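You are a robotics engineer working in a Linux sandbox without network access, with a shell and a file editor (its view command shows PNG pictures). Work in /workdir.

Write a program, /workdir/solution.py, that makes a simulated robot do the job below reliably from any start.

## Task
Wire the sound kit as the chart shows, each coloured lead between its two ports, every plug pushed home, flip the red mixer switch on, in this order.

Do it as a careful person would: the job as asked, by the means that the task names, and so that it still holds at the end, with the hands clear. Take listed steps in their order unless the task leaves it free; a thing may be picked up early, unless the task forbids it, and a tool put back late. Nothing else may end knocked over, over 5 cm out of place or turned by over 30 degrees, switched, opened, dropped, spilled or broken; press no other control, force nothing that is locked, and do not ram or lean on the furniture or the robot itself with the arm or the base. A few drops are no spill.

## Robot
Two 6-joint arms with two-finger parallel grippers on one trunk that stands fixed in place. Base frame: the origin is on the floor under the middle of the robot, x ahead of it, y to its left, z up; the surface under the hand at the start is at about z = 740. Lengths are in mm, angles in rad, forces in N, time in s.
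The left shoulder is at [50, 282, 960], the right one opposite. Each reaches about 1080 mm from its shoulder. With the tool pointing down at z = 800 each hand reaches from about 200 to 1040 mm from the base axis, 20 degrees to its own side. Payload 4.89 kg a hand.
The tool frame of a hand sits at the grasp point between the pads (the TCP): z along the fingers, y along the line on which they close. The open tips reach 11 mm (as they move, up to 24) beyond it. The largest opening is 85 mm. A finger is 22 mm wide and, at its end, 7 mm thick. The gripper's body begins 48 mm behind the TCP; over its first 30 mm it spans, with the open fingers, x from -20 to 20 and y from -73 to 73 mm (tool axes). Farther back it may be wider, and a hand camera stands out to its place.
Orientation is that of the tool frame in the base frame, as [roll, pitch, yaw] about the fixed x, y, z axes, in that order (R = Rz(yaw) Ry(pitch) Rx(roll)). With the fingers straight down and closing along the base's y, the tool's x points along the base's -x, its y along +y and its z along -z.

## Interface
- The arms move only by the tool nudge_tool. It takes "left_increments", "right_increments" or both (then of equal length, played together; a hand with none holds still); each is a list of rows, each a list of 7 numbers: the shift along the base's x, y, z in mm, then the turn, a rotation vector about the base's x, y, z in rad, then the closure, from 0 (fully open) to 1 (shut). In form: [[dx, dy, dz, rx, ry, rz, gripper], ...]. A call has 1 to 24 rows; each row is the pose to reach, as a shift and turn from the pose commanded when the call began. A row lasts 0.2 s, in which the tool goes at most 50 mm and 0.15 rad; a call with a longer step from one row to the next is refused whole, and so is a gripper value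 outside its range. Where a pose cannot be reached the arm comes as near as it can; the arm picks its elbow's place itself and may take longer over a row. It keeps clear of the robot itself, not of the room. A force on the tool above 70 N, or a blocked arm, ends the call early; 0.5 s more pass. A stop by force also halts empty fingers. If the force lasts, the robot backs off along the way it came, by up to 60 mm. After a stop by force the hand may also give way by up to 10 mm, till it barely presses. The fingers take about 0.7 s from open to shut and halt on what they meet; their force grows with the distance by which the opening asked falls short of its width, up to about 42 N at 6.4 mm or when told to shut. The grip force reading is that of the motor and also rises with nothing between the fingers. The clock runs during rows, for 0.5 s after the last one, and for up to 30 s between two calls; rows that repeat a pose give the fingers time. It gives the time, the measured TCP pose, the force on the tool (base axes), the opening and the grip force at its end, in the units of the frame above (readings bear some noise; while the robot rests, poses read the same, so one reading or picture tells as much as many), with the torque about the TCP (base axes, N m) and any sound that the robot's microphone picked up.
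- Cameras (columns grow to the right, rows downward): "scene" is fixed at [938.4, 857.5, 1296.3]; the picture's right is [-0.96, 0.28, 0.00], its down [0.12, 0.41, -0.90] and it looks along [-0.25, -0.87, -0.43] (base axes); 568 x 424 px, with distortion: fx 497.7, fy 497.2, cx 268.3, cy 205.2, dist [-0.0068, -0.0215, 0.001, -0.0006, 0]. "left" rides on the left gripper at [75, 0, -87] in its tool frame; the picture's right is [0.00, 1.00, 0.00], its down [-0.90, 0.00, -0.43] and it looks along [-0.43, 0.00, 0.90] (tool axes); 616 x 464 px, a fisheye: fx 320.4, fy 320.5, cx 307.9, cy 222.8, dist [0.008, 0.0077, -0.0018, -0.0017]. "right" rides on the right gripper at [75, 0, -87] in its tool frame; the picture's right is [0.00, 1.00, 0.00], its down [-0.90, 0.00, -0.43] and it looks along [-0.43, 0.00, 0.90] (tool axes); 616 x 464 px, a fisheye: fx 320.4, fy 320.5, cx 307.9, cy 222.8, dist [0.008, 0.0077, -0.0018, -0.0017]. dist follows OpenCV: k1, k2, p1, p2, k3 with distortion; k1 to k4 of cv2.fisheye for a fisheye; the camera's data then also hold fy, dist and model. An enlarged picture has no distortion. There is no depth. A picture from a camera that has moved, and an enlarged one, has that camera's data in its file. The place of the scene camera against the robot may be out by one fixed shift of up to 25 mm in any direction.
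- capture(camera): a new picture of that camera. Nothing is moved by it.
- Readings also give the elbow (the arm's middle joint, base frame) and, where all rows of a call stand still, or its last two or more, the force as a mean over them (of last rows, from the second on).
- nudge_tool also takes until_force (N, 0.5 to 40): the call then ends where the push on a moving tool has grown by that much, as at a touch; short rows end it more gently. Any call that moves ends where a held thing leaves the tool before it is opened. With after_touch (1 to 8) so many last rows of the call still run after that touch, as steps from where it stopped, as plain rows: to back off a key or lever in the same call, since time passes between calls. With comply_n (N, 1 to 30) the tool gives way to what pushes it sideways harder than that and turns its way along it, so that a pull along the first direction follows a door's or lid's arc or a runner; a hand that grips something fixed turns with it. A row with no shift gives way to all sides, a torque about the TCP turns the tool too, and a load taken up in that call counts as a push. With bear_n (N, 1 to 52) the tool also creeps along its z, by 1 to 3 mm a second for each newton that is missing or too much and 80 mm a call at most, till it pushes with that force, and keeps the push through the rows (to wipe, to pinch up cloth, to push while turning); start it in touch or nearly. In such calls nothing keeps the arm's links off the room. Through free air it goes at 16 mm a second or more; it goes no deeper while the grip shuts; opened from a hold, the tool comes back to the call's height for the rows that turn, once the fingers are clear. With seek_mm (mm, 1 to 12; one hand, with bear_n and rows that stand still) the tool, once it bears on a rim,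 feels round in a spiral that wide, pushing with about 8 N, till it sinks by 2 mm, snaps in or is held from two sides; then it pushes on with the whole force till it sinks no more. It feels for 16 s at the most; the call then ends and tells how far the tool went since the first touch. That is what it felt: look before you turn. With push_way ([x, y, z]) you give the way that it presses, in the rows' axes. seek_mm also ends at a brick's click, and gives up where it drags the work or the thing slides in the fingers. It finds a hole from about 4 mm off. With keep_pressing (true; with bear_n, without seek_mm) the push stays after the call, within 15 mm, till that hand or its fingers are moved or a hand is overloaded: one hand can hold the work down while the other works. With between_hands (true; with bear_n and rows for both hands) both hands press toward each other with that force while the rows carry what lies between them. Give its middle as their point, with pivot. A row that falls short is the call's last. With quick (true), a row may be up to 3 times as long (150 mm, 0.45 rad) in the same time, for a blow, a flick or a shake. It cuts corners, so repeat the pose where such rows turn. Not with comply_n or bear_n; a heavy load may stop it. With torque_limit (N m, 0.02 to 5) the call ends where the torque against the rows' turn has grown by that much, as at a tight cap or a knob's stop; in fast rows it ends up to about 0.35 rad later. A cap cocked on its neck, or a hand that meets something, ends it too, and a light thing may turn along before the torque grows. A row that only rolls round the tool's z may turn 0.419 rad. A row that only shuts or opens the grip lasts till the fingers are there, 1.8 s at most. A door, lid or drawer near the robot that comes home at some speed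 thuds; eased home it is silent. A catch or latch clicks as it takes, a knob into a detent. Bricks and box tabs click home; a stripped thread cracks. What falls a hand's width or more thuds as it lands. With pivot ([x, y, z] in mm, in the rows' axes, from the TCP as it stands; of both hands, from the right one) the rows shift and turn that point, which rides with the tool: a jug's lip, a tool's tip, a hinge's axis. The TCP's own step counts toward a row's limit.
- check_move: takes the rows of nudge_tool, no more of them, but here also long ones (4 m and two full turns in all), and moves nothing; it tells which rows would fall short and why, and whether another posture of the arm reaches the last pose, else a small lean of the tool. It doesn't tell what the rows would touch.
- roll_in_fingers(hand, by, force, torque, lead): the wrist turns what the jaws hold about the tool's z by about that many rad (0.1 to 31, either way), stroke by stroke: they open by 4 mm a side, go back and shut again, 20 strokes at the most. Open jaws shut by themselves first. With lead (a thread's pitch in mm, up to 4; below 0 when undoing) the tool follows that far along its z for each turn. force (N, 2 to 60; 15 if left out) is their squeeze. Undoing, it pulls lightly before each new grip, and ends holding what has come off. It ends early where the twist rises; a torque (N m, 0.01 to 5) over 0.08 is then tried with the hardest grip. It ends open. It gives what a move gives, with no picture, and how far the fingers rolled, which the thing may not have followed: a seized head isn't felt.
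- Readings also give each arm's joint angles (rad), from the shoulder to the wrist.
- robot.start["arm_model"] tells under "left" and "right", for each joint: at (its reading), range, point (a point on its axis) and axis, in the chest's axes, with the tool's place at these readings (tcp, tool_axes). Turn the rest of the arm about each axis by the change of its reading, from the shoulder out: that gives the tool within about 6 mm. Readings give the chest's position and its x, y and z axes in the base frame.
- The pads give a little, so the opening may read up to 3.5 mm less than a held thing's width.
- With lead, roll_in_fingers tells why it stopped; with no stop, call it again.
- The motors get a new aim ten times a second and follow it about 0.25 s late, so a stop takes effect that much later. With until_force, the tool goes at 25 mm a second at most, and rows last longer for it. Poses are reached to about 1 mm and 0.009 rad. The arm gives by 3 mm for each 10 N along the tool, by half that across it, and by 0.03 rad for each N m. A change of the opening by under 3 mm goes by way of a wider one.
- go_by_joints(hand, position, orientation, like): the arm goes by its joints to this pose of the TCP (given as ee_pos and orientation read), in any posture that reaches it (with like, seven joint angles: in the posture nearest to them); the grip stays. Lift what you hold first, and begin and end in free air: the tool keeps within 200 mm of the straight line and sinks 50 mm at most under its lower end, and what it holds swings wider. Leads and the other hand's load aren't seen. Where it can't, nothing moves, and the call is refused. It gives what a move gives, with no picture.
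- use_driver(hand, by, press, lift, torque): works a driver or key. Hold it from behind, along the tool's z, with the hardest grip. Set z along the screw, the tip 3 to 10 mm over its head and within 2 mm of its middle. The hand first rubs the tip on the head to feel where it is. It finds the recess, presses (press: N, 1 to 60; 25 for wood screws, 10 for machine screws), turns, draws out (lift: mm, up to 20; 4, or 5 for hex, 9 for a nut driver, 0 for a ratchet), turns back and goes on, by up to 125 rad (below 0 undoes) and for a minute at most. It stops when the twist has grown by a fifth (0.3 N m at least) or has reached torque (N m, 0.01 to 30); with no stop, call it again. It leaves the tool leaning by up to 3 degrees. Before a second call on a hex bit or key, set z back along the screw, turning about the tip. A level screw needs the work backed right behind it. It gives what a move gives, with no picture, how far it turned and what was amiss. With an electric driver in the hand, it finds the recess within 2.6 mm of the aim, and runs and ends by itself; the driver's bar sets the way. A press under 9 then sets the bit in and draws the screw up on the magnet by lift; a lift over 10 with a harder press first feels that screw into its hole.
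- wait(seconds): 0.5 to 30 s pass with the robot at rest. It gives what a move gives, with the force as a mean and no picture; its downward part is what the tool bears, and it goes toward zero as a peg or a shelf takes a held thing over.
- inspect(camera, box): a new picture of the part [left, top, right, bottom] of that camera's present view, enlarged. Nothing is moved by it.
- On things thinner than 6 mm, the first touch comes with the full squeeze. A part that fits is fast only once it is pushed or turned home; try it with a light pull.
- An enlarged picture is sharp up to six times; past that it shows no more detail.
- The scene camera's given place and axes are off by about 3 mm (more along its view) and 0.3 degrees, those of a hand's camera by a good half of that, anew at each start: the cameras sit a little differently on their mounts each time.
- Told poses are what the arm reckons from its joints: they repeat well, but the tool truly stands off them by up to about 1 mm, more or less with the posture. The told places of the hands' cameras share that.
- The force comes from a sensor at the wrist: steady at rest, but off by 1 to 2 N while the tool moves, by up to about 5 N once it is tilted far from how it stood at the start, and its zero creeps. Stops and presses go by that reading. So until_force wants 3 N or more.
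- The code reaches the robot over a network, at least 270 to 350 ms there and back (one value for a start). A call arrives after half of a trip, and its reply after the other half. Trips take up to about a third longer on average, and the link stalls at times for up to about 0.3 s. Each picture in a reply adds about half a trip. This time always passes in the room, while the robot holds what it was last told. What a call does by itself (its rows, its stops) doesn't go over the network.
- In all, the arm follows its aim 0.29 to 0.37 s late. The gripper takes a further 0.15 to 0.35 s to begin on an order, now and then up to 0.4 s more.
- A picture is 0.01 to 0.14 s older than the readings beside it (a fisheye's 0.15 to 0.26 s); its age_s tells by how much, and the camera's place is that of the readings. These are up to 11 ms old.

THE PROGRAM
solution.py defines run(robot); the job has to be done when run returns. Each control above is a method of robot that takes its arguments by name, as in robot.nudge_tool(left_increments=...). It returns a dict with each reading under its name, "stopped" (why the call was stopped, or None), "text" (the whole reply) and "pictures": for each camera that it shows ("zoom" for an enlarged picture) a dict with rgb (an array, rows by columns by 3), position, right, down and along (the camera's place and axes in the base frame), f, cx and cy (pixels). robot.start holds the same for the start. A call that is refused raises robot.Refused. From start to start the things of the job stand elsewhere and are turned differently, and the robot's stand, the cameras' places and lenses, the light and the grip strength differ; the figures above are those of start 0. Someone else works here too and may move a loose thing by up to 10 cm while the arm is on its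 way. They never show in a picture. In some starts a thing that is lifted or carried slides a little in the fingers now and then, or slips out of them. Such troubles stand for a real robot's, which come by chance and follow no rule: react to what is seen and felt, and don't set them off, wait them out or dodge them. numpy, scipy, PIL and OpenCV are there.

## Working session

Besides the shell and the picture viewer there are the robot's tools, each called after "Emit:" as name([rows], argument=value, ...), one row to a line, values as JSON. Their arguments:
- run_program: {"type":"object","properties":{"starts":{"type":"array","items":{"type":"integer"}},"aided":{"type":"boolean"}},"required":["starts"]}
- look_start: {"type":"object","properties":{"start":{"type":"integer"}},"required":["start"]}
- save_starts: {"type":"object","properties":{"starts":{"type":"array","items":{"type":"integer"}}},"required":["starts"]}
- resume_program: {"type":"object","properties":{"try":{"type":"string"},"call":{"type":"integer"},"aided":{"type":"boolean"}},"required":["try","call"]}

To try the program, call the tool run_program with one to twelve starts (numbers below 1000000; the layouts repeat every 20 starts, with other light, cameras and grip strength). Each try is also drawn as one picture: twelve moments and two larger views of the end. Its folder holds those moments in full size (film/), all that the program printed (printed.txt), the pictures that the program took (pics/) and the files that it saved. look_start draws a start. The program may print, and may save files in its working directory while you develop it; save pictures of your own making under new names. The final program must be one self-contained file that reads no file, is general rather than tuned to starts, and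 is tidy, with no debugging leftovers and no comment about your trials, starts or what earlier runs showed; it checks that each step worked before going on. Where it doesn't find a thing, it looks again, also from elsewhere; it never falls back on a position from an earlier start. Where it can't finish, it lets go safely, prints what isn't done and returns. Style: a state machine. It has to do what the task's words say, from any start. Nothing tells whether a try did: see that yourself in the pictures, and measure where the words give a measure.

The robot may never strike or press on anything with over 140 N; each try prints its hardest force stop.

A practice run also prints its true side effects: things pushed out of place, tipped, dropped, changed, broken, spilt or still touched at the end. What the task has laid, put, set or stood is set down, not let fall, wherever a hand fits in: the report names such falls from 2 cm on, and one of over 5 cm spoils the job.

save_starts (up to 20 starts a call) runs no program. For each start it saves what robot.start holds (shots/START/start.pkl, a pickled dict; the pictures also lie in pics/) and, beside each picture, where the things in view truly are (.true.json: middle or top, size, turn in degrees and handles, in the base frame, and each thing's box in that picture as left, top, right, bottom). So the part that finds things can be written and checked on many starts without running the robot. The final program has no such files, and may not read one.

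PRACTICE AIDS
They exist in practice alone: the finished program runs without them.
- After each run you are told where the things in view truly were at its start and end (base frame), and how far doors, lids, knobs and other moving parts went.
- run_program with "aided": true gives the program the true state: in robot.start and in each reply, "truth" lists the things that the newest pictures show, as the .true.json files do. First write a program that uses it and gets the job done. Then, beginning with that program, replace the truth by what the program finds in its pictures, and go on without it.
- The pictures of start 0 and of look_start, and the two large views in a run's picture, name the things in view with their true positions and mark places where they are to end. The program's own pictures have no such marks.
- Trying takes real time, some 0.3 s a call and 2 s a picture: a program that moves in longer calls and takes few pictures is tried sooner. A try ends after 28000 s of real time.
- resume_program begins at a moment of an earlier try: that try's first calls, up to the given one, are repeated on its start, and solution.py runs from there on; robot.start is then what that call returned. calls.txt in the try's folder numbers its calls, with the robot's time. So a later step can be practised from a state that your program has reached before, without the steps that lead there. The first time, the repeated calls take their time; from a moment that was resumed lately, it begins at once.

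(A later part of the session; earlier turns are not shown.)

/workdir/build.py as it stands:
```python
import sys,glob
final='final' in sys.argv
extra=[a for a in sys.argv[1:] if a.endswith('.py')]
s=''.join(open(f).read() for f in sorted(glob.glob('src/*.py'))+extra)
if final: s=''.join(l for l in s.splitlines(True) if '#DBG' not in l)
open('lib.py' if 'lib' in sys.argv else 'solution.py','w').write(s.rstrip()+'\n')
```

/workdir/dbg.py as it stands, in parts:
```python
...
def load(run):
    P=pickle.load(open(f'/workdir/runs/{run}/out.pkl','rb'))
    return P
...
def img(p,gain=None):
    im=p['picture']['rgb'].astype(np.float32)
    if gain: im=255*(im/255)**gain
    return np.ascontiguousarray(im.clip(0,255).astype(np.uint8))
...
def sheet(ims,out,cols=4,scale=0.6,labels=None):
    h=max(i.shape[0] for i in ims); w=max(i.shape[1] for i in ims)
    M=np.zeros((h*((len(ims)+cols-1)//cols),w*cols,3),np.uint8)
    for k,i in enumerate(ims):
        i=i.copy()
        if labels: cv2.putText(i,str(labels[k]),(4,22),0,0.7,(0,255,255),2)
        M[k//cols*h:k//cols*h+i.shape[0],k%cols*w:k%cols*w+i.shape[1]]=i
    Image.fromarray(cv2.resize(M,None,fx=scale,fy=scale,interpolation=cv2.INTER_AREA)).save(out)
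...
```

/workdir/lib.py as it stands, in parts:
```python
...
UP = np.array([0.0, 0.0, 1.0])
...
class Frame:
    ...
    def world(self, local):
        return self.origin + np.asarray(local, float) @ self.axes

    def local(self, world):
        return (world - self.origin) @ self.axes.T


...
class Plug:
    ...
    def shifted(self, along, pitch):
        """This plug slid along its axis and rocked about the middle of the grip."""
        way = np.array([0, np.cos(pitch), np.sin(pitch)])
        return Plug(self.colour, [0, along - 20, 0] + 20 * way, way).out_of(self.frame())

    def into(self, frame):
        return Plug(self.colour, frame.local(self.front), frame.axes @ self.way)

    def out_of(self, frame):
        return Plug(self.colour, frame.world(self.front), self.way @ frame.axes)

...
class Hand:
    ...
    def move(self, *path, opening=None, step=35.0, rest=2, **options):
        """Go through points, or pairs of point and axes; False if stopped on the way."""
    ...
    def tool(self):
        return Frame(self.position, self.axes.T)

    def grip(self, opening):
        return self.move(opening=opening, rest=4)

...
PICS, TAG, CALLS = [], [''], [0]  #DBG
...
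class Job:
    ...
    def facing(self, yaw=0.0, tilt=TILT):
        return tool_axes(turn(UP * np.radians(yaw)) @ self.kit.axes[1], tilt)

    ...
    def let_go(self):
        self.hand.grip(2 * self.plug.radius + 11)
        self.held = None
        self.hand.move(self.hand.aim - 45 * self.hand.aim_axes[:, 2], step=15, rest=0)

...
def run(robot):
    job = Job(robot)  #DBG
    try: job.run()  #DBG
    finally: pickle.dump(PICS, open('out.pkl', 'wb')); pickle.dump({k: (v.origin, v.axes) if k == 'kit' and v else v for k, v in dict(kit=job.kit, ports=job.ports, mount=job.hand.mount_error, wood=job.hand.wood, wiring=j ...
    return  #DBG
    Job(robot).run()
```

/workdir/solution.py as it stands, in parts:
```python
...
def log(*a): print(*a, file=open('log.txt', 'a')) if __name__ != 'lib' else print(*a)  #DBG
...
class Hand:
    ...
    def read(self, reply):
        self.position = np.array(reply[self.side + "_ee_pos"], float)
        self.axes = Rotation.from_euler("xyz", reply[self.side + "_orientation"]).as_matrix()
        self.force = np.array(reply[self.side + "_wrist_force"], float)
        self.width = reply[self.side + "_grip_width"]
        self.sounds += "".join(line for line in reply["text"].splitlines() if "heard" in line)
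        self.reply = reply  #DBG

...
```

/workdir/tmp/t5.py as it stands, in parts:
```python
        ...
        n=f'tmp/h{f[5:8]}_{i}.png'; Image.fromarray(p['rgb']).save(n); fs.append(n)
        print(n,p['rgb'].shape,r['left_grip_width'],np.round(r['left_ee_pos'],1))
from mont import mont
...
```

Emit:
run_program(starts=[10,11,12,13,15,16])

```text
start 10: the program ran to its end; ended at 634 s after 311 calls; force stops 0; side effects: none; picture: runs/016_start10/film.png
truly, at the start (base frame, mm): red lead middle [682.0, 291.0, 752.0]; red plug middle [782.0, 231.0, 756.0], turned -134.0 degrees; red plug middle [746.0, 193.0, 756.0], turned -134.0 degrees; yellow lead middle [837.0, 452.0, 752.0]; yellow plug middle [937.0, 392.0, 756.0], turned -134.0 degrees; yellow plug middle [901.0, 355.0, 756.0], turned -134.0 degrees; blue lead middle [526.0, 130.0, 752.0]; blue plug middle [620.0, 75.0, 755.0], turned -134.0 degrees; blue plug middle [584.0, 38.0, 755.0], turned -134.0 degrees; white lead middle [760.0, 371.0, 752.0]; white plug middle [859.0, 311.0, 756.0], turned -134.0 degrees; white plug middle [823.0, 274.0, 756.0], turned -134.0 degrees; green lead middle [449.0, 49.0, 752.0]; green plug middle [548.0, -11.0, 756.0], turned -134.0 degrees; green plug middle [512.0, -48.0, 756.0], turned -134.0 degrees; orange lead middle [604.0, 210.0, 752.0]
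truly, at the end (base frame, mm): red lead middle [856.0, 375.0, 767.0]; red plug middle [977.0, 339.0, 781.0], turned -134.0 degrees; red plug middle [893.0, 253.0, 781.0], turned -134.0 degrees; yellow lead middle [823.0, 341.0, 765.0]; yellow plug middle [942.0, 303.0, 781.0], turned -134.0 degrees; yellow plug middle [864.0, 223.0, 781.0], turned -134.0 degrees; blue lead middle [699.0, 207.0, 766.0]; blue plug middle [825.0, 193.0, 781.0], turned -134.0 degrees; blue plug middle [717.0, 82.0, 781.0], turned -134.0 degrees; white lead middle [668.0, 174.0, 765.0]; white plug middle [798.0, 153.0, 781.0], turned -134.0 degrees; white plug middle [690.0, 43.0, 781.0], turned -134.0 degrees; green lead middle [632.0, 137.0, 768.0]; green plug middle [769.0, 123.0, 781.0], turned -134.0 degrees; green plug middle [658.0, 10.0, 781.0], turned -134.0 degrees; orange lead middle [520.0, 27.0, 766.0]
All plugs are home and the mixer is on.

start 11: the program ran to its end; ended at 652 s after 316 calls; force stops 0; side effects: none; picture: runs/016_start11/film.png
truly, at the start (base frame, mm): red lead middle [700.0, 139.0, 752.0]; red plug middle [794.0, 70.0, 756.0], turned -139.0 degrees; red plug middle [755.0, 36.0, 756.0], turned -139.0 degrees; yellow lead middle [870.0, 285.0, 752.0]; yellow plug middle [964.0, 216.0, 756.0], turned -139.0 degrees; yellow plug middle [924.0, 182.0, 756.0], turned -139.0 degrees; blue lead middle [530.0, -7.0, 752.0]; blue plug middle [619.0, -70.0, 755.0], turned -139.0 degrees; blue plug middle [579.0, -104.0, 755.0], turned -139.0 degrees; white lead middle [785.0, 212.0, 752.0]; white plug middle [879.0, 143.0, 756.0], turned -139.0 degrees; white plug middle [839.0, 109.0, 756.0], turned -139.0 degrees; green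 lead middle [446.0, -80.0, 752.0]; green plug middle [539.0, -149.0, 756.0], turned -139.0 degrees; green plug middle [500.0, -183.0, 756.0], turned -139.0 degrees; orange lead middle [615.0, 66.0, 752.0]
truly, at the end (base frame, mm): red lead middle [881.0, 206.0, 767.0]; red plug middle [998.0, 160.0, 781.0], turned -139.0 degrees; red plug middle [907.0, 82.0, 781.0], turned -139.0 degrees; yellow lead middle [848.0, 176.0, 765.0]; yellow plug middle [961.0, 127.0, 781.0], turned -139.0 degrees; yellow plug middle [876.0, 53.0, 781.0], turned -139.0 degrees; blue lead middle [709.0, 54.0, 767.0]; blue plug middle [833.0, 29.0, 781.0], turned -139.0 degrees; blue plug middle [716.0, -73.0, 781.0], turned -140.0 degrees; white lead middle [676.0, 24.0, 764.0]; white plug middle [803.0, -9.0, 781.0], turned -139.0 degrees; white plug middle [686.0, -109.0, 781.0], turned -140.0 degrees; green lead middle [636.0, -11.0, 768.0]; green plug middle [771.0, -36.0, 781.0], turned -139.0 degrees; green plug middle [651.0, -139.0, 781.0], turned -139.0 degrees; orange lead middle [513.0, -109.0, 765.0]
All plugs are home and the mixer is on.

start 12: the program ran to its end; ended at 639 s after 316 calls; force stops 0; side effects: none; picture: runs/016_start12/film.png
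truly, at the start (base frame, mm): red lead middle [694.0, 110.0, 752.0]; red plug middle [794.0, 50.0, 756.0], turned -134.0 degrees; red plug middle [759.0, 13.0, 756.0], turned -134.0 degrees; yellow lead middle [849.0, 272.0, 752.0]; yellow plug middle [949.0, 212.0, 756.0], turned -134.0 degrees; yellow plug middle [914.0, 175.0, 756.0], turned -134.0 degrees; blue lead middle [539.0, -51.0, 752.0]; blue plug middle [634.0, -106.0, 755.0], turned -134.0 degrees; blue plug middle [598.0, -144.0, 755.0], turned -134.0 degrees; white lead middle [772.0, 191.0, 752.0]; white plug middle [872.0, 131.0, 756.0], turned -134.0 degrees; white plug middle [836.0, 94.0, 756.0], turned -134.0 degrees; green lead middle [462.0, -133.0, 752.0]; green plug middle [562.0, -192.0, 756.0], turned -134.0 degrees; green plug middle [526.0, -230.0, 756.0], turned -134.0 degrees; orange lead middle [617.0, 29.0, 752.0]
truly, at the end (base frame, mm): red lead middle [868.0, 194.0, 767.0]; red plug middle [990.0, 159.0, 781.0], turned -134.0 degrees; red plug middle [906.0, 73.0, 781.0], turned -134.0 degrees; yellow lead middle [837.0, 162.0, 765.0]; yellow plug middle [955.0, 123.0, 781.0], turned -134.0 degrees; yellow plug middle [877.0, 43.0, 781.0], turned -134.0 degrees; blue lead middle [712.0, 26.0, 767.0]; blue plug middle [838.0, 13.0, 781.0], turned -133.0 degrees; blue plug middle [731.0, -100.0, 781.0], turned -134.0 degrees; white lead middle [682.0, -7.0, 764.0]; white plug middle [811.0, -28.0, 781.0], turned -134.0 degrees; white plug middle [704.0, -138.0, 781.0], turned -134.0 degrees; green lead middle [645.0, -45.0, 768.0]; green plug middle [782.0, -58.0, 781.0], turned -134.0 degrees; green plug middle [672.0, -171.0, 781.0], turned -134.0 degrees; orange lead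 middle [534.0, -154.0, 766.0]
All plugs are home and the mixer is on.

start 13: the program ran to its end; ended at 651 s after 311 calls; force stops 0; side effects: none; picture: runs/016_start13/film.png
truly, at the start (base frame, mm): red lead middle [651.0, 207.0, 752.0]; red plug middle [749.0, 144.0, 756.0], turned -136.0 degrees; red plug middle [712.0, 107.0, 756.0], turned -136.0 degrees; yellow lead middle [812.0, 363.0, 752.0]; yellow plug middle [910.0, 300.0, 756.0], turned -136.0 degrees; yellow plug middle [872.0, 264.0, 756.0], turned -136.0 degrees; blue lead middle [491.0, 51.0, 752.0]; blue plug middle [583.0, -7.0, 755.0], turned -136.0 degrees; blue plug middle [546.0, -43.0, 755.0], turned -136.0 degrees; white lead middle [732.0, 285.0, 752.0]; white plug middle [829.0, 222.0, 756.0], turned -136.0 degrees; white plug middle [792.0, 186.0, 756.0], turned -136.0 degrees; green lead middle [411.0, -28.0, 752.0]; green plug middle [509.0, -91.0, 756.0], turned -136.0 degrees; green plug middle [472.0, -127.0, 756.0], turned -136.0 degrees; orange lead middle [571.0, 129.0, 752.0]
truly, at the end (base frame, mm): red lead middle [827.0, 285.0, 767.0]; red plug middle [947.0, 246.0, 781.0], turned -136.0 degrees; red plug middle [861.0, 163.0, 781.0], turned -136.0 degrees; yellow lead middle [794.0, 253.0, 765.0]; yellow plug middle [911.0, 212.0, 781.0], turned -136.0 degrees; yellow plug middle [831.0, 133.0, 781.0], turned -136.0 degrees; blue lead middle [666.0, 122.0, 766.0]; blue plug middle [791.0, 105.0, 781.0], turned -135.0 degrees; blue plug middle [680.0, -4.0, 781.0], turned -136.0 degrees; white lead middle [634.0, 91.0, 764.0]; white plug middle [763.0, 66.0, 781.0], turned -136.0 degrees; white plug middle [652.0, -42.0,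 781.0], turned -136.0 degrees; green lead middle [596.0, 53.0, 768.0]; green plug middle [733.0, 36.0, 781.0], turned -135.0 degrees; green plug middle [620.0, -74.0, 781.0], turned -136.0 degrees; orange lead middle [480.0, -54.0, 766.0]
All plugs are home and the mixer is on.

start 15: the program ran to its end; ended at 653 s after 318 calls; force stops 0; side effects: none; picture: runs/016_start15/film.png
truly, at the start (base frame, mm): red lead middle [648.0, 212.0, 752.0]; red plug middle [747.0, 151.0, 756.0], turned -135.0 degrees; red plug middle [711.0, 114.0, 756.0], turned -135.0 degrees; yellow lead middle [805.0, 371.0, 752.0]; yellow plug middle [904.0, 310.0, 756.0], turned -135.0 degrees; yellow plug middle [868.0, 273.0, 756.0], turned -135.0 degrees; blue lead middle [490.0, 53.0, 752.0]; blue plug middle [584.0, -3.0, 755.0], turned -135.0 degrees; blue plug middle [547.0, -40.0, 755.0], turned -135.0 degrees; white lead middle [727.0, 292.0, 752.0]; white plug middle [826.0, 230.0, 756.0], turned -135.0 degrees; white plug middle [789.0, 193.0, 756.0], turned -135.0 degrees; green lead middle [412.0, -27.0, 752.0]; green plug middle [511.0, -88.0, 756.0], turned -135.0 degrees; green plug middle [474.0, -125.0, 756.0], turned -135.0 degrees; orange lead middle [569.0, 132.0, 752.0]
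truly, at the end (base frame, mm): red lead middle [822.0, 293.0, 767.0]; red plug middle [943.0, 257.0, 781.0], turned -134.0 degrees; red plug middle [859.0, 171.0, 781.0], turned -135.0 degrees; yellow lead middle [790.0, 260.0, 765.0]; yellow plug middle [908.0, 221.0, 781.0], turned -135.0 degrees; yellow plug middle [830.0, 141.0, 781.0], turned -135.0 degrees; blue lead middle [664.0, 128.0, 766.0]; blue plug middle [789.0, 113.0, 781.0], turned -134.0 degrees; blue plug middle [681.0, 1.0, 781.0], turned -135.0 degrees; white lead middle [632.0, 96.0, 764.0]; white plug middle [761.0, 74.0, 781.0], turned -134.0 degrees; white plug middle [653.0, -36.0, 781.0], turned -135.0 degrees; green lead middle [595.0, 58.0, 768.0]; green plug middle [732.0, 43.0, 781.0], turned -134.0 degrees; green plug middle [621.0, -69.0, 781.0], turned -135.0 degrees; orange lead middle [482.0, -50.0, 765.0]
All plugs are home and the mixer is on.

start 16: the program ran to its end; ended at 656 s after 309 calls; force stops 0; side effects: none; picture: runs/016_start16/film.png
truly, at the start (base frame, mm): red lead middle [701.0, 217.0, 752.0]; red plug middle [798.0, 152.0, 756.0], turned -136.0 degrees; red plug middle [760.0, 116.0, 756.0], turned -136.0 degrees; yellow lead middle [863.0, 371.0, 752.0]; yellow plug middle [960.0, 306.0, 756.0], turned -136.0 degrees; yellow plug middle [922.0, 271.0, 756.0], turned -136.0 degrees; blue lead middle [538.0, 62.0, 752.0]; blue plug middle [630.0, 3.0, 755.0], turned -136.0 degrees; blue plug middle [592.0, -33.0, 755.0], turned -136.0 degrees; white lead middle [782.0, 293.0, 752.0]; white plug middle [879.0, 229.0, 756.0], turned -136.0 degrees; white plug middle [841.0, 193.0, 756.0], turned -136.0 degrees; green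 lead middle [458.0, -16.0, 752.0]; green plug middle [554.0, -80.0, 756.0], turned -136.0 degrees; green plug middle [517.0, -116.0, 756.0], turned -136.0 degrees; orange lead middle [620.0, 139.0, 752.0]
truly, at the end (base frame, mm): red lead middle [877.0, 291.0, 767.0]; red plug middle [997.0, 251.0, 781.0], turned -136.0 degrees; red plug middle [910.0, 168.0, 781.0], turned -136.0 degrees; yellow lead middle [844.0, 259.0, 765.0]; yellow plug middle [960.0, 217.0, 781.0], turned -136.0 degrees; yellow plug middle [880.0, 139.0, 781.0], turned -136.0 degrees; blue lead middle [714.0, 131.0, 766.0]; blue plug middle [839.0, 112.0, 781.0], turned -136.0 degrees; blue plug middle [727.0, 4.0, 781.0], turned -137.0 degrees; white lead middle [682.0, 100.0, 764.0]; white plug middle [810.0, 73.0, 781.0], turned -136.0 degrees; white plug middle [698.0, -33.0, 781.0], turned -137.0 degrees; green lead middle [642.0, 63.0, 768.0]; green plug middle [779.0, 45.0, 781.0], turned -136.0 degrees; green plug middle [665.0, -64.0, 781.0], turned -136.0 degrees; orange lead middle [525.0, -43.0, 765.0]
All plugs are home and the mixer is on.
```

```bash
cd /workdir && cp solution.py tmp/sol_016.py && cat > summ.py <<'E'
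import sys,re,glob,collections
import numpy as np
for d in sorted(glob.glob('runs/'+sys.argv[1]+'*')):
    L=open(d+'/log.txt').read().splitlines()
    st=collections.Counter(l.split()[1] for l in L if re.match(r'\d+ \w+ ',l))
    base=dict(park_right_hand=1,find_board=1,find_ports=1,measure_kit=1,read_chart=1,choose_plug=13,measure_plug=12,grasp=12,carry=12,line_up=12,enter_port=12,push_home=12,check_plug=12,check_wiring=1,switch_on=2,finish=1)
    print(d,{k:v-base.get(k,0) for k,v in st.items() if v!=base.get(k,0)})
    f=lambda pat:[m.group(1) for l in L for m in [re.search(pat,l)] if m]
    print('   slides',' '.join(f(r'plan \((\d+),')),'| hits',' '.join(f(r'hits (\d+)')),'| back',' '.join(f(r'carried (\d+)')))
    print('   lying min',min(f(r'lying.*share (\S+)')),'held min',min(f(r'held.*share (\S+)')),'entry stops',len(f(r'entry (False)')),'gapmax',max(map(float,f(r'gap #\d+ \w+ (\S+)'))),'pushmax',max(-float(x) for x in f(r'push \S+ \[ *\S+ +(\S+)')),'LAG',len(f('(LAG)')))
    for l in L:
        m=re.search(r'slid \[ *(\S+) +(\S+) +(\S+?) *\] (\S+)',l)
        if re.search('STOP|blocked|seek|kit moved|ring None',l) or (m and (max(abs(float(x)) for x in m.groups()[1:3])>2.5 or abs(float(m.group(4)))>3)): print('     ',l[:170])
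E
python3 summ.py 016
```

```text
runs/016_start10 {}
   slides 0 0 0 0 0 0 0 0 0 0 0 27 | hits 0 0 0 0 0 0 0 0 0 0 0 0 | back 0 0 0 0 0 0 0 40 0 0 0 56
   lying min 0.75 held min 0.96 entry stops 0 gapmax 1.0 pushmax 12.2 LAG 0
runs/016_start11 {}
   slides 0 0 0 0 0 0 0 0 0 0 0 30 | hits 0 0 0 0 0 0 0 0 0 0 0 0 | back 0 0 15 0 0 26 0 38 0 0 0 60
   lying min 0.69 held min 0.86 entry stops 0 gapmax 1.3 pushmax 15.2 LAG 1
runs/016_start12 {}
   slides 0 0 0 0 0 0 0 0 0 0 0 27 | hits 0 0 0 0 0 0 0 0 0 0 0 0 | back 0 0 0 0 0 0 0 39 0 0 0 56
   lying min 0.62 held min 0.89 entry stops 0 gapmax 1.6 pushmax 13.8 LAG 0
runs/016_start13 {}
   slides 0 0 0 0 0 0 0 0 0 0 0 30 | hits 0 0 0 0 0 0 0 0 0 0 0 0 | back 0 0 0 0 0 24 0 40 0 0 0 58
   lying min 0.67 held min 0.93 entry stops 0 gapmax 1.6 pushmax 11.5 LAG 0
runs/016_start15 {}
   slides 0 0 0 0 0 0 0 0 0 0 0 30 | hits 0 0 0 0 0 0 0 0 0 0 0 0 | back 0 0 0 0 0 23 0 40 0 0 0 58
   lying min 0.67 held min 0.89 entry stops 0 gapmax 1.6 pushmax 10.3 LAG 0
runs/016_start16 {}
   slides 0 0 0 0 0 0 0 0 0 0 0 30 | hits 0 0 0 0 0 0 0 0 0 0 0 0 | back 0 0 0 0 0 0 0 38 0 0 0 58
   lying min 0.57 held min 0.89 entry stops 0 gapmax 1.4 pushmax 10.7 LAG 0
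```

View /workdir/runs/016_start15/film.png

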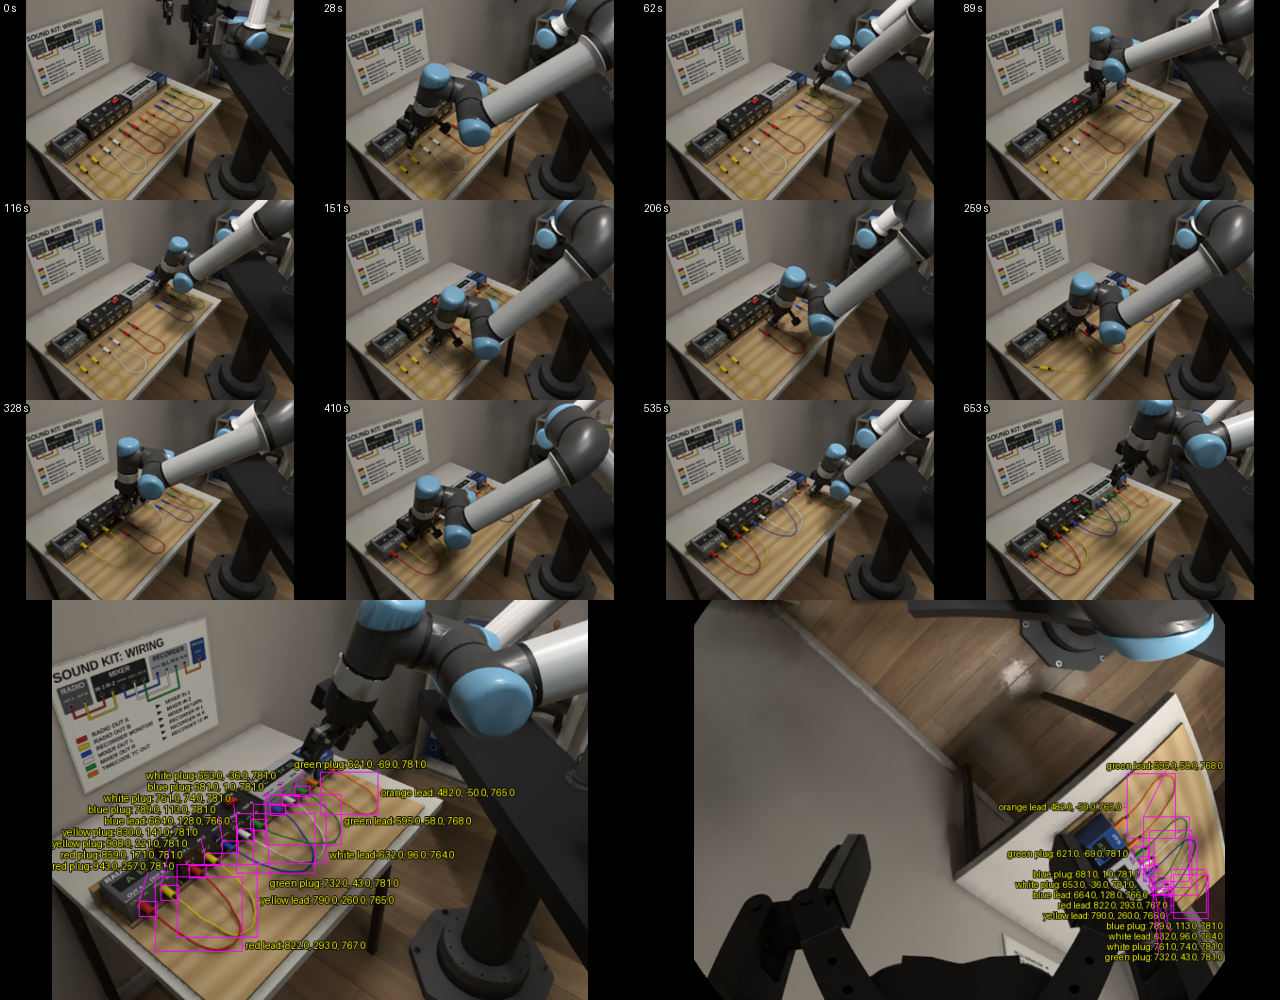

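```bash
cd /workdir && python3 - <<'E'
from dbg import *
P=load('016_start15')
idx=[i for i,p in enumerate(P) if p['state'] in('read_chart',)]
print(idx,[(i,p['state']) for i,p in enumerate(P)][-12:])
r=lambda i: np.ascontiguousarray(img(P[i],0.6)[::-1,::-1])
cw=[i for i,p in enumerate(P) if p['state']=='check_wiring'][::-1]
sw=[i for i,p in enumerate(P) if p['state']=='switch_on']
sheet([r(i) for i in cw+idx+[sw[1],sw[3],sw[2]]],'tmp/m.png',4,0.6)
E
```

```text
[8] [(77, 'measure_plug'), (78, 'measure_plug'), (79, 'line_up'), (80, 'check_plug'), (81, 'check_wiring'), (82, 'check_wiring'), (83, 'check_wiring'), (84, 'check_wiring'), (85, 'switch_on'), (86, 'switch_on'), (87, 'switch_on'), (88, 'switch_on')]
```

View /workdir/tmp/m.png

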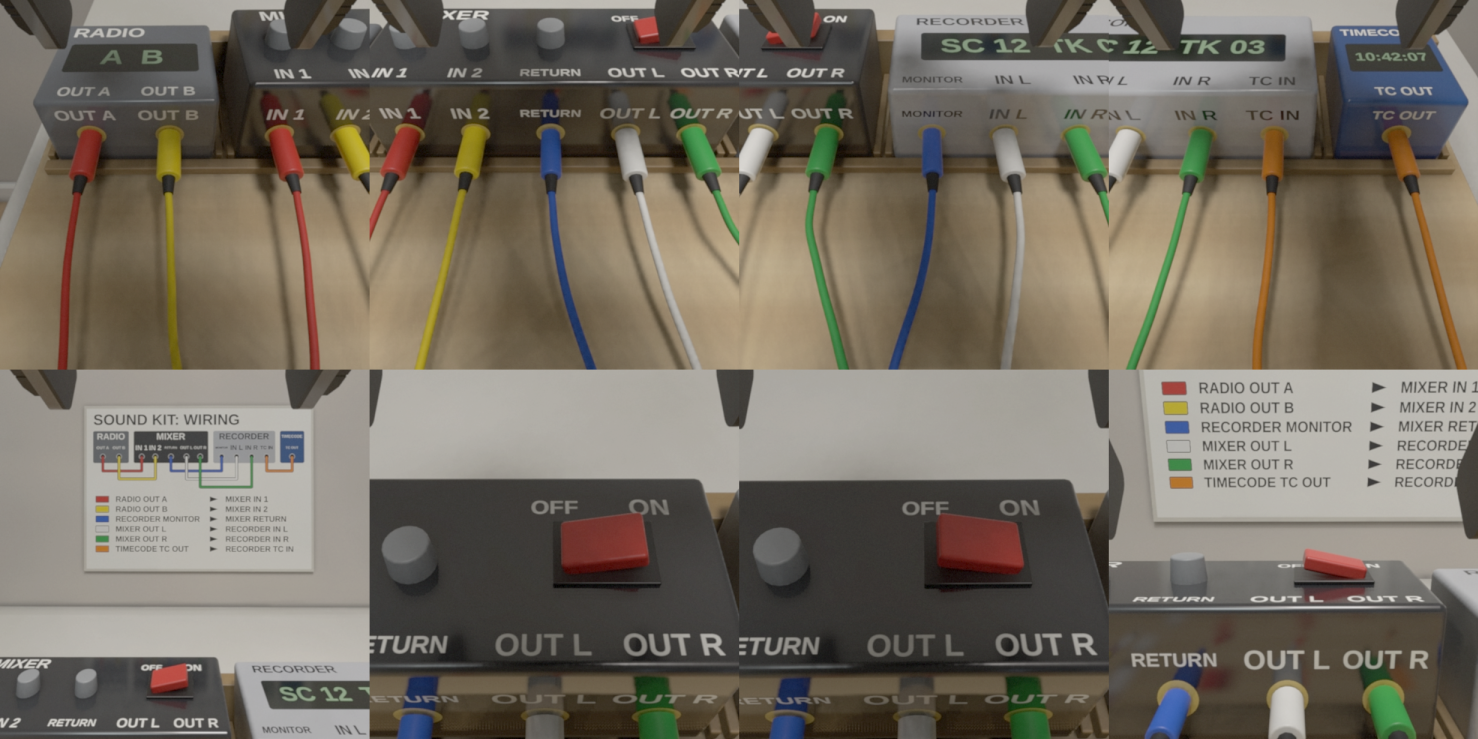

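```bash
cd /workdir && cat > tmp/faults.py <<'E'

# practice harness: injects faults to exercise the recovery states
KINDS = ['drop', 'slide', 'miss3', 'miss7', 'early', 'moved', 'drop', 'drop', 'moved', None, None, None]
class Faulty(Job):
    def __init__(self, robot):
        super().__init__(robot)
        self.rng = np.random.default_rng(int(abs(robot.start['left_ee_pos'][0]) * 1000))
        self.plan = dict(enumerate(self.rng.permutation(np.array(KINDS, object))))
    def fault(self, *kinds):
        kind = self.plan.get(self.port)
        if kind in kinds:
            del self.plan[self.port]; log('  FAULT', kind, self.port)
            return kind
    def carry(self):
        hand, rng = self.hand, self.rng
        kind = self.fault('drop', 'slide', 'moved')
        if kind == 'slide':
            self.held = self.held.out_of(hand.tool()).shifted(rng.uniform(-7, 7), rng.uniform(-0.2, 0.2)).into(hand.tool())
        if kind == 'drop':
            send, frac = hand.send, rng.uniform(0.25, 0.95)
            def cut(poses, **o):
                hand.send = send
                send(poses[:max(2, int(len(poses) * frac))])
                hand.grip(30); hand.grip(0)
                return False
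            hand.send = cut
        if kind == 'moved':
            state = super().carry()
            u = np.clip(self.kit.local(self.plug.front)[0] + rng.uniform(-70, 70), -10, 600)
            hand.move(hand.aim + 25 * UP, (self.kit.world([u, rng.uniform(-150, -90), 75]), self.facing(rng.uniform(-70, 70))), step=20)
            return self.lay_down
        return super().carry()
    def enter_port(self):
        kind = self.fault('miss3', 'miss7')
        if kind:
            a = self.rng.uniform(0, 6.28)
            self.mouth = self.mouth + int(kind[-1]) * (np.cos(a) * self.kit.axes[0] + np.sin(a) * UP)
        return super().enter_port()
    def push_home(self):
        if self.fault('early'):
            self.hand.move(self.hand.aim + self.kit.axes[1] * self.rng.uniform(0, self.plug.pin - 13), step=3)
            self.let_go()
            return self.check_plug
        return super().push_home()
def run(robot):
    job = Faulty(robot)
    try: job.run()
    finally: pickle.dump(PICS, open('out.pkl', 'wb')); pickle.dump({k: (v.origin, v.axes) if k == 'kit' and v else v for k, v in dict(kit=job.kit, ports=job.ports, mount=job.hand.mount_error, wood=job.hand.wood, wiring=job.wiring, order=job.order).items()}, open('state.pkl', 'wb'))
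E
python3 build.py tmp/faults.py
```

```text
(no output)
```

Emit:
run_program(starts=[17,19,7,8,9,14], aided=true)

```text
start 17: the program ran to its end; ended at 895 s after 430 calls; force stops 0; side effects: none; picture: runs/017_start17/film.png
truly, at the start (base frame, mm): red lead middle [687.0, 146.0, 752.0]; red plug middle [785.0, 82.0, 756.0], turned -136.0 degrees; red plug middle [747.0, 45.0, 756.0], turned -136.0 degrees; yellow lead middle [848.0, 301.0, 752.0]; yellow plug middle [946.0, 237.0, 756.0], turned -136.0 degrees; yellow plug middle [909.0, 201.0, 756.0], turned -136.0 degrees; blue lead middle [526.0, -10.0, 752.0]; blue plug middle [618.0, -68.0, 755.0], turned -136.0 degrees; blue plug middle [581.0, -104.0, 755.0], turned -136.0 degrees; white lead middle [768.0, 223.0, 752.0]; white plug middle [865.0, 159.0, 756.0], turned -136.0 degrees; white plug middle [828.0, 123.0, 756.0], turned -136.0 degrees; green lead middle [446.0, -88.0, 752.0]; green plug middle [543.0, -152.0, 756.0], turned -136.0 degrees; green plug middle [506.0, -188.0, 756.0], turned -136.0 degrees; orange lead middle [607.0, 67.0, 752.0]
truly, at the end (base frame, mm): red lead middle [865.0, 221.0, 767.0]; red plug middle [985.0, 182.0, 781.0], turned -136.0 degrees; red plug middle [898.0, 99.0, 781.0], turned -136.0 degrees; yellow lead middle [832.0, 191.0, 765.0]; yellow plug middle [948.0, 148.0, 781.0], turned -136.0 degrees; yellow plug middle [867.0, 70.0, 781.0], turned -136.0 degrees; blue lead middle [701.0, 60.0, 766.0]; blue plug middle [827.0, 43.0, 781.0], turned -136.0 degrees; blue plug middle [715.0, -66.0, 781.0], turned -137.0 degrees; white lead middle [670.0, 29.0, 764.0]; white plug middle [799.0, 3.0, 781.0], turned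 -136.0 degrees; white plug middle [687.0, -103.0, 781.0], turned -136.0 degrees; green lead middle [633.0, -7.0, 766.0]; green plug middle [768.0, -26.0, 781.0], turned -136.0 degrees; green plug middle [655.0, -136.0, 781.0], turned -136.0 degrees; orange lead middle [515.0, -114.0, 765.0]
All plugs are home and the mixer is on.

start 19: the program ran to its end; ended at 992 s after 444 calls; force stops 0; side effects: none; picture: runs/017_start19/film.png
truly, at the start (base frame, mm): red lead middle [663.0, 250.0, 752.0]; red plug middle [763.0, 190.0, 756.0], turned -134.0 degrees; red plug middle [727.0, 152.0, 756.0], turned -134.0 degrees; yellow lead middle [818.0, 411.0, 752.0]; yellow plug middle [918.0, 352.0, 756.0], turned -134.0 degrees; yellow plug middle [882.0, 314.0, 756.0], turned -134.0 degrees; blue lead middle [508.0, 88.0, 752.0]; blue plug middle [603.0, 33.0, 755.0], turned -134.0 degrees; blue plug middle [567.0, -4.0, 755.0], turned -134.0 degrees; white lead middle [741.0, 330.0, 752.0]; white plug middle [841.0, 271.0, 756.0], turned -134.0 degrees; white plug middle [805.0, 233.0, 756.0], turned -134.0 degrees; green lead middle [431.0, 7.0, 752.0]; green plug middle [531.0, -53.0, 756.0], turned -134.0 degrees; green plug middle [495.0, -90.0, 756.0], turned -134.0 degrees; orange lead middle [586.0, 169.0, 752.0]
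truly, at the end (base frame, mm): red lead middle [837.0, 333.0, 766.0]; red plug middle [958.0, 299.0, 781.0], turned -134.0 degrees; red plug middle [876.0, 212.0, 781.0], turned -134.0 degrees; yellow lead middle [806.0, 300.0, 765.0]; yellow plug middle [924.0, 262.0, 781.0], turned -134.0 degrees; yellow plug middle [847.0, 181.0, 781.0], turned -134.0 degrees; blue lead middle [681.0, 165.0, 767.0]; blue plug middle [808.0, 152.0, 781.0], turned -133.0 degrees; blue plug middle [700.0, 40.0, 781.0], turned -134.0 degrees; white lead middle [651.0, 133.0, 764.0]; white plug middle [780.0, 112.0, 781.0], turned -134.0 degrees; white plug middle [673.0, 1.0, 781.0], turned -134.0 degrees; green lead middle [614.0, 94.0, 769.0]; green plug middle [751.0, 82.0, 781.0], turned -134.0 degrees; green plug middle [642.0, -32.0, 781.0], turned -133.0 degrees; orange lead middle [502.0, -17.0, 766.0]
All plugs are home and the mixer is on.

start 7: the program ran to its end; ended at 1429 s after 709 calls; force stops 0; side effects: none; picture: runs/017_start7/film.png
truly, at the start (base frame, mm): red lead middle [644.0, 202.0, 752.0]; red plug middle [742.0, 137.0, 756.0], turned -136.0 degrees; red plug middle [704.0, 101.0, 756.0], turned -136.0 degrees; yellow lead middle [806.0, 356.0, 752.0]; yellow plug middle [903.0, 293.0, 756.0], turned -136.0 degrees; yellow plug middle [866.0, 257.0, 756.0], turned -136.0 degrees; blue lead middle [483.0, 46.0, 752.0]; blue plug middle [575.0, -12.0, 755.0], turned -136.0 degrees; blue plug middle [537.0, -48.0, 755.0], turned -136.0 degrees; white lead middle [725.0, 279.0, 752.0]; white plug middle [823.0, 215.0, 756.0], turned -136.0 degrees; white plug middle [785.0, 179.0, 756.0], turned -136.0 degrees; green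 lead middle [402.0, -32.0, 752.0]; green plug middle [500.0, -96.0, 756.0], turned -136.0 degrees; green plug middle [462.0, -132.0, 756.0], turned -136.0 degrees; orange lead middle [564.0, 124.0, 752.0]
truly, at the end (base frame, mm): red lead middle [923.0, 366.0, 766.0]; red plug middle [1038.0, 314.0, 781.0], turned -142.0 degrees; red plug middle [943.0, 242.0, 781.0], turned -143.0 degrees; yellow lead middle [886.0, 338.0, 765.0]; yellow plug middle [999.0, 284.0, 781.0], turned -142.0 degrees; yellow plug middle [910.0, 216.0, 781.0], turned -143.0 degrees; blue lead middle [744.0, 227.0, 765.0]; blue plug middle [867.0, 193.0, 781.0], turned -142.0 degrees; blue plug middle [742.0, 101.0, 781.0], turned -142.0 degrees; white lead middle [713.0, 177.0, 761.0]; white plug middle [833.0, 158.0, 781.0], turned -143.0 degrees; white plug middle [711.0, 66.0, 781.0], turned -142.0 degrees; green lead middle [591.0, 95.0, 761.0]; green plug middle [739.0, 141.0, 756.0], turned 100.0 degrees; green plug middle [580.0, 2.0, 760.0], turned -145.0 degrees; orange lead middle [569.0, 75.0, 770.0]
Stopped: could not line up at port 10
Not done: no plug is home in ports [7, 10] (from the left).
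Not done: the mixer is not switched on.

start 8: the program ran to its end; ended at 1057 s after 515 calls; force stops 0; side effects: none; picture: runs/017_start8/film.png
truly, at the start (base frame, mm): red lead middle [648.0, 167.0, 752.0]; red plug middle [752.0, 113.0, 756.0], turned -130.0 degrees; red plug middle [718.0, 74.0, 756.0], turned -130.0 degrees; yellow lead middle [793.0, 338.0, 752.0]; yellow plug middle [897.0, 284.0, 756.0], turned -130.0 degrees; yellow plug middle [863.0, 245.0, 756.0], turned -130.0 degrees; blue lead middle [504.0, -4.0, 752.0]; blue plug middle [601.0, -52.0, 755.0], turned -130.0 degrees; blue plug middle [568.0, -92.0, 755.0], turned -130.0 degrees; white lead middle [721.0, 252.0, 752.0]; white plug middle [824.0, 199.0, 756.0], turned -130.0 degrees; white plug middle [791.0, 159.0, 756.0], turned -130.0 degrees; green lead middle [432.0, -90.0, 752.0]; green plug middle [535.0, -143.0, 756.0], turned -130.0 degrees; green plug middle [501.0, -183.0, 756.0], turned -130.0 degrees; orange lead middle [576.0, 82.0, 752.0]
truly, at the end (base frame, mm): red lead middle [816.0, 261.0, 766.0]; red plug middle [940.0, 234.0, 781.0], turned -130.0 degrees; red plug middle [862.0, 143.0, 781.0], turned -130.0 degrees; yellow lead middle [784.0, 223.0, 765.0]; yellow plug middle [907.0, 196.0, 781.0], turned -130.0 degrees; yellow plug middle [835.0, 111.0, 781.0], turned -130.0 degrees; blue lead middle [671.0, 84.0, 767.0]; blue plug middle [798.0, 78.0, 781.0], turned -130.0 degrees; blue plug middle [698.0, -41.0, 781.0], turned -131.0 degrees; white lead middle [651.0, 54.0, 763.0]; white plug middle [774.0, 37.0, 781.0], turned -130.0 degrees; white plug middle [674.0, -81.0, 781.0], turned -130.0 degrees; green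 lead middle [609.0, 9.0, 767.0]; green plug middle [746.0, 5.0, 781.0], turned -130.0 degrees; green plug middle [644.0, -116.0, 781.0], turned -131.0 degrees; orange lead middle [504.0, -107.0, 766.0]
All plugs are home and the mixer is on.

start 9: the program ran to its end; ended at 1058 s after 508 calls; force stops 0; side effects: none; picture: runs/017_start9/film.png
truly, at the start (base frame, mm): red lead middle [686.0, 209.0, 752.0]; red plug middle [781.0, 142.0, 756.0], turned -138.0 degrees; red plug middle [743.0, 107.0, 756.0], turned -138.0 degrees; yellow lead middle [852.0, 359.0, 752.0]; yellow plug middle [947.0, 293.0, 756.0], turned -138.0 degrees; yellow plug middle [909.0, 258.0, 756.0], turned -138.0 degrees; blue lead middle [520.0, 58.0, 752.0]; blue plug middle [610.0, -3.0, 755.0], turned -138.0 degrees; blue plug middle [572.0, -38.0, 755.0], turned -138.0 degrees; white lead middle [769.0, 284.0, 752.0]; white plug middle [864.0, 217.0, 756.0], turned -138.0 degrees; white plug middle [826.0, 183.0, 756.0], turned -138.0 degrees; green lead middle [437.0, -17.0, 752.0]; green plug middle [533.0, -84.0, 756.0], turned -138.0 degrees; green plug middle [494.0, -119.0, 756.0], turned -138.0 degrees; orange lead middle [603.0, 133.0, 752.0]
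truly, at the end (base frame, mm): red lead middle [874.0, 285.0, 767.0]; red plug middle [984.0, 237.0, 781.0], turned -138.0 degrees; red plug middle [895.0, 156.0, 781.0], turned -138.0 degrees; yellow lead middle [829.0, 246.0, 764.0]; yellow plug middle [947.0, 203.0, 781.0], turned -138.0 degrees; yellow plug middle [864.0, 128.0, 781.0], turned -138.0 degrees; blue lead middle [696.0, 121.0, 767.0]; blue plug middle [823.0, 101.0, 781.0], turned -137.0 degrees; blue plug middle [708.0, -4.0, 781.0], turned -138.0 degrees; white lead middle [688.0, 76.0, 774.0]; white plug middle [792.0, 63.0, 781.0], turned -138.0 degrees; white plug middle [679.0, -41.0, 781.0], turned -138.0 degrees; green lead middle [624.0, 54.0, 767.0]; green plug middle [761.0, 35.0, 781.0], turned -138.0 degrees; green plug middle [645.0, -72.0, 781.0], turned -138.0 degrees; orange lead middle [506.0, -45.0, 766.0]
All plugs are home and the mixer is on.

start 14: the program ran to its end; ended at 1056 s after 508 calls; force stops 0; side effects: none; picture: runs/017_start14/film.png
truly, at the start (base frame, mm): red lead middle [701.0, 258.0, 752.0]; red plug middle [802.0, 200.0, 756.0], turned -132.0 degrees; red plug middle [767.0, 162.0, 756.0], turned -132.0 degrees; yellow lead middle [852.0, 423.0, 752.0]; yellow plug middle [953.0, 366.0, 756.0], turned -132.0 degrees; yellow plug middle [918.0, 327.0, 756.0], turned -132.0 degrees; blue lead middle [549.0, 93.0, 752.0]; blue plug middle [645.0, 40.0, 755.0], turned -132.0 degrees; blue plug middle [610.0, 2.0, 755.0], turned -132.0 degrees; white lead middle [776.0, 340.0, 752.0]; white plug middle [877.0, 283.0, 756.0], turned -132.0 degrees; white plug middle [842.0, 245.0, 756.0], turned -132.0 degrees; green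 lead middle [474.0, 9.0, 752.0]; green plug middle [575.0, -48.0, 756.0], turned -132.0 degrees; green plug middle [540.0, -86.0, 756.0], turned -132.0 degrees; orange lead middle [625.0, 175.0, 752.0]
truly, at the end (base frame, mm): red lead middle [863.0, 348.0, 765.0]; red plug middle [985.0, 320.0, 781.0], turned -131.0 degrees; red plug middle [906.0, 228.0, 781.0], turned -132.0 degrees; yellow lead middle [870.0, 323.0, 773.0]; yellow plug middle [952.0, 282.0, 781.0], turned -131.0 degrees; yellow plug middle [877.0, 197.0, 781.0], turned -132.0 degrees; blue lead middle [718.0, 178.0, 765.0]; blue plug middle [840.0, 166.0, 781.0], turned -131.0 degrees; blue plug middle [738.0, 49.0, 781.0], turned -132.0 degrees; white lead middle [683.0, 139.0, 764.0]; white plug middle [814.0, 125.0, 781.0], turned -131.0 degrees; white plug middle [713.0, 10.0, 781.0], turned -132.0 degrees; green lead middle [653.0, 105.0, 767.0]; green plug middle [786.0, 93.0, 781.0], turned -132.0 degrees; green plug middle [683.0, -25.0, 781.0], turned -132.0 degrees; orange lead middle [545.0, -11.0, 765.0]
All plugs are home and the mixer is on.
```

```bash
cd /workdir; python3 build.py; python3 summ.py 017
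```

```text
runs/017_start14 {'choose_plug': 10, 'measure_plug': 8, 'grasp': 8, 'carry': 8, 'lay_down': 8, 'follow_kit': 8, 'line_up': 3, 'enter_port': 1, 'push_home': 3, 'check_plug': 4, 'regrip': 2, 'check_wiring': 2}
   slides 0 6 0 0 0 0 0 0 0 54 0 0 21 24 0 36 0 0 0 9 | hits 0 0 0 0 0 0 0 0 0 206 0 2 0 1 0 1 0 0 29 0 | back 0 0 0 0 0 0 0 0 0 0 34 19 46 31 0 0 0 0 28 45
   lying min 0.76 held min 0.86 entry stops 2 gapmax 15.4 pushmax 32.4 LAG 2
        kit moved 0.8
        kit moved 0.9
        slid [-1.2  5.9  0.2] 7.4
        ring None
        ring None
        ring None
        seek 9.9 [  7.8 -19.2  -2.9] [ 0.5 -2.6 -0.9] stopped in row 3 (left hand): it sank and bears again, or is held from two sides; the commanded pose is now the measured o
        gap #83 red 15.2 share 1.00 ring None
        gap #84 red 15.4 share 1.00 ring None
        seek 14.3 [0.9 1.5 3.6] [ 0.2 -2.3 -1.6] stopped in row 3 (left hand): it sank and bears again, or is held from two sides; the commanded pose is now the measured one
        gap #133 red 9.0 share 1.00 ring None
runs/017_start17 {'choose_plug': 5, 'measure_plug': 5, 'grasp': 5, 'carry': 5, 'push_home': 1, 'check_plug': 1, 'regrip': 1, 'lay_down': 5, 'follow_kit': 5}
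   slides 0 0 0 0 0 0 0 6 6 0 0 0 0 0 0 27 0 | hits 0 0 0 0 1 0 0 0 0 0 0 0 0 0 0 0 0 | back 0 0 0 0 0 0 0 0 0 0 36 0 0 0 0 58 12
   lying min 0.67 held min 0.93 entry stops 2 gapmax 6.8 pushmax 14.9 LAG 1
        kit moved 1.5
        kit moved 0.6
        seek 16.4 [  3.  -13.3   2. ] [ 2.1 -1.2  0.2] stopped in row 3 (left hand): it sank and bears again, or is held from two sides; the commanded pose is now the measured 
        seek 31.9 [4.  4.5 6.5] [ 0.6 -2.7 -0.3] stopped in row 3 (left hand): it sank and bears again, or is held from two sides; the commanded pose is now the measured one
        slid [0.7 0.2 0.1] -5.2
runs/017_start19 {'choose_plug': 6, 'measure_plug': 6, 'grasp': 6, 'carry': 5, 'push_home': 1, 'check_plug': 1, 'lay_down': 5, 'follow_kit': 6, 'regrip': 1}
   slides 0 0 39 0 3 0 0 0 0 0 0 0 0 24 0 0 0 27 | hits 0 0 0 0 0 0 0 0 0 0 0 0 0 1 35 0 0 0 | back 0 0 0 0 0 0 0 19 0 0 34 0 0 0 0 0 56
   lying min 0.58 held min 0.93 entry stops 3 gapmax 8.5 pushmax 14.8 LAG 0
        slid [0.9 1.5 0.4] 7.2
        seek 15.3 [-0.8  2.2  1.3] [-0.5 -1.7 -2.4] stopped in row 3 (left hand): it sank and bears again, or is held from two sides; the commanded pose is now the measured one
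        kit moved 0.0
        kit moved 0.6
        seek 31.6 [3.6 2.9 5.7] [-0.6 -3.  -0.1] stopped in row 3 (left hand): it sank and bears again, or is held from two sides; the commanded pose is now the measured one
        seek 20.6 [ 3.5 -9.   0.2] [-0.3 -1.5 -0.4] stopped in row 3 (left hand): it sank and bears again, or is held from two sides; the commanded pose is now the measured one
runs/017_start7 {'choose_plug': 19, 'measure_plug': 20, 'grasp': 20, 'carry': 17, 'lay_down': 19, 'follow_kit': 21, 'line_up': 9, 'enter_port': -1, 'push_home': -1, 'check_plug': -1, 'regrip': 1}
   slides 0 0 0 0 0 0 36 0 0 0 0 0 0 0 0 0 33 0 0 54 48 48 39 39 39 0 54 54 54 54 54 0 | hits 0 0 0 0 0 0 0 2 0 0 0 0 0 0 0 0 0 3 1 0 0 0 0 0 0 0 0 0 14 6 14 27 | back 0 0 0 0 0 0 0 0 0 0 0 0 0 0 0 70 18 40 34 61 52 31 40 67 70 70 70 69 65
   lying min 0.67 held min 0.82 entry stops 1 gapmax 6.2 pushmax 15.4 LAG 9
        kit moved 0.8
        kit moved 0.8
        kit moved 33.6
        kit moved 2.3
        slid [ 0.9 -1.  -0.2] 3.6
        kit moved 2.3
        seek 4.0 [ -4.7 -25.9  -3.3] [ 3.1 -5.3 -2.3] None
        kit moved 3.4
        slid [0.9 3.  0.6] -0.6
        slid [ 0.8 -1.2 -3.2] -23.1
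        ring None
        slid [ 0.8 -3.6 -2.7] -22.7
        ring None
        slid [0.8 0.4 0.1] -25.1
        ring None
        blocked [-1.3  3.2 -0.6] [-0.4 -9.4  3.4]
        STOP stopped in row 4 (left hand): the held thing left the tool; the commanded pose is now the measured one
        blocked [-2.9  3.9 -0.2] [-0.2 -8.1  3. ]
        blocked [-4.  1.  1.] [-0.1 -7.7  3.5]
        STOP stopped in row 3 (left hand): the held thing left the tool; the commanded pose is now the measured one
        blocked [-4.6  0.8 -1.6] [-0.8 -4.5  3.4]
        STOP stopped in row 16 (left hand): the held thing left the tool; the commanded pose is now the measured one
        slid [ 0.8 -1.  -1.4] -19.7
        ring None
        slid [ 0.8 -2.3 -1.7] -17.8
        ring None
        slid [ 0.8 -2.3 -1.2] -15.5
        ring None
        slid [ 0.8 -2.4 -0.1] -19.5
        ring None
        slid [ 0.8 -2.8 -0.5] -19.3
        ring None
        ring None
runs/017_start8 {'choose_plug': 10, 'measure_plug': 10, 'grasp': 10, 'carry': 6, 'lay_down': 7, 'follow_kit': 10, 'line_up': 1, 'enter_port': 1, 'push_home': 1, 'check_plug': 1, 'regrip': 1}
   slides 0 54 27 27 36 18 0 0 0 0 0 0 0 0 0 39 0 0 0 3 24 0 | hits 0 10 67 86 126 110 0 0 0 0 0 0 0 0 0 4 0 0 0 0 0 0 | back 0 58 0 0 0 0 0 31 0 0 40 38 0 0 0 26 54 0
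   lying min 0.64 held min 0.96 entry stops 2 gapmax 12.7 pushmax 14.3 LAG 3
        kit moved 0.8
        blocked [-1.3 -0.7  0.7] [0.6 0.  5.8]
        kit moved 0.8
        blocked [-0.7 -0.8 -0.8] [-0.3 -6.6  6.8]
        kit moved 0.9
        blocked [-0.9 -0.9  1. ] [ 0.7 -8.7  6.1]
        kit moved 0.8
        blocked [-1.3 -1.  -1. ] [  0.3 -14.8   4.4]
        kit moved 0.8
        slid [-0.3 -2.6 -1.1] -11.2
        kit moved 1.3
        kit moved 1.2
        seek 21.6 [ 2.9 -8.3 -2.3] [ 0.6 -2.4 -2.6] stopped in row 3 (left hand): it sank and bears again, or is held from two sides; the commanded pose is now the measured one
        kit moved 0.6
        seek 4.0 [  0.6 -25.8   6.2] [-4.5 -9.8 -2.1] None
runs/017_start9 {'choose_plug': 9, 'measure_plug': 8, 'grasp': 8, 'carry': 7, 'line_up': 2, 'enter_port': 2, 'push_home': 3, 'check_plug': 3, 'lay_down': 7, 'follow_kit': 8, 'regrip': 1, 'check_wiring': 1}
   slides 0 0 0 0 0 0 0 0 0 15 0 27 0 0 0 30 54 0 27 0 | hits 0 0 0 0 0 0 0 0 0 0 0 0 0 0 0 22 44 0 0 0 | back 0 0 0 0 0 0 0 0 0 0 34 27 0 0 0 57 0 58 3
   lying min 0.61 held min 0.89 entry stops 3 gapmax 26.4 pushmax 23.7 LAG 2
        slid [-0.5 -5.6  0. ] -10.0
        kit moved 0.9
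        kit moved 2.1
        seek 5.8 [-4.7 -8.  -4.4] [ 4.4 -7.5 -2.7] None
        seek 16.3 [-0.9  4.2  1.6] [-0.8 -1.5 -0.1] stopped in row 3 (left hand): it sank and bears again, or is held from two sides; the commanded pose is now the measured one
        seek 33.6 [2.7 5.4 1.7] [ 0.2 -2.2 -0.5] stopped in row 3 (left hand): it sank and bears again, or is held from two sides; the commanded pose is now the measured one
```

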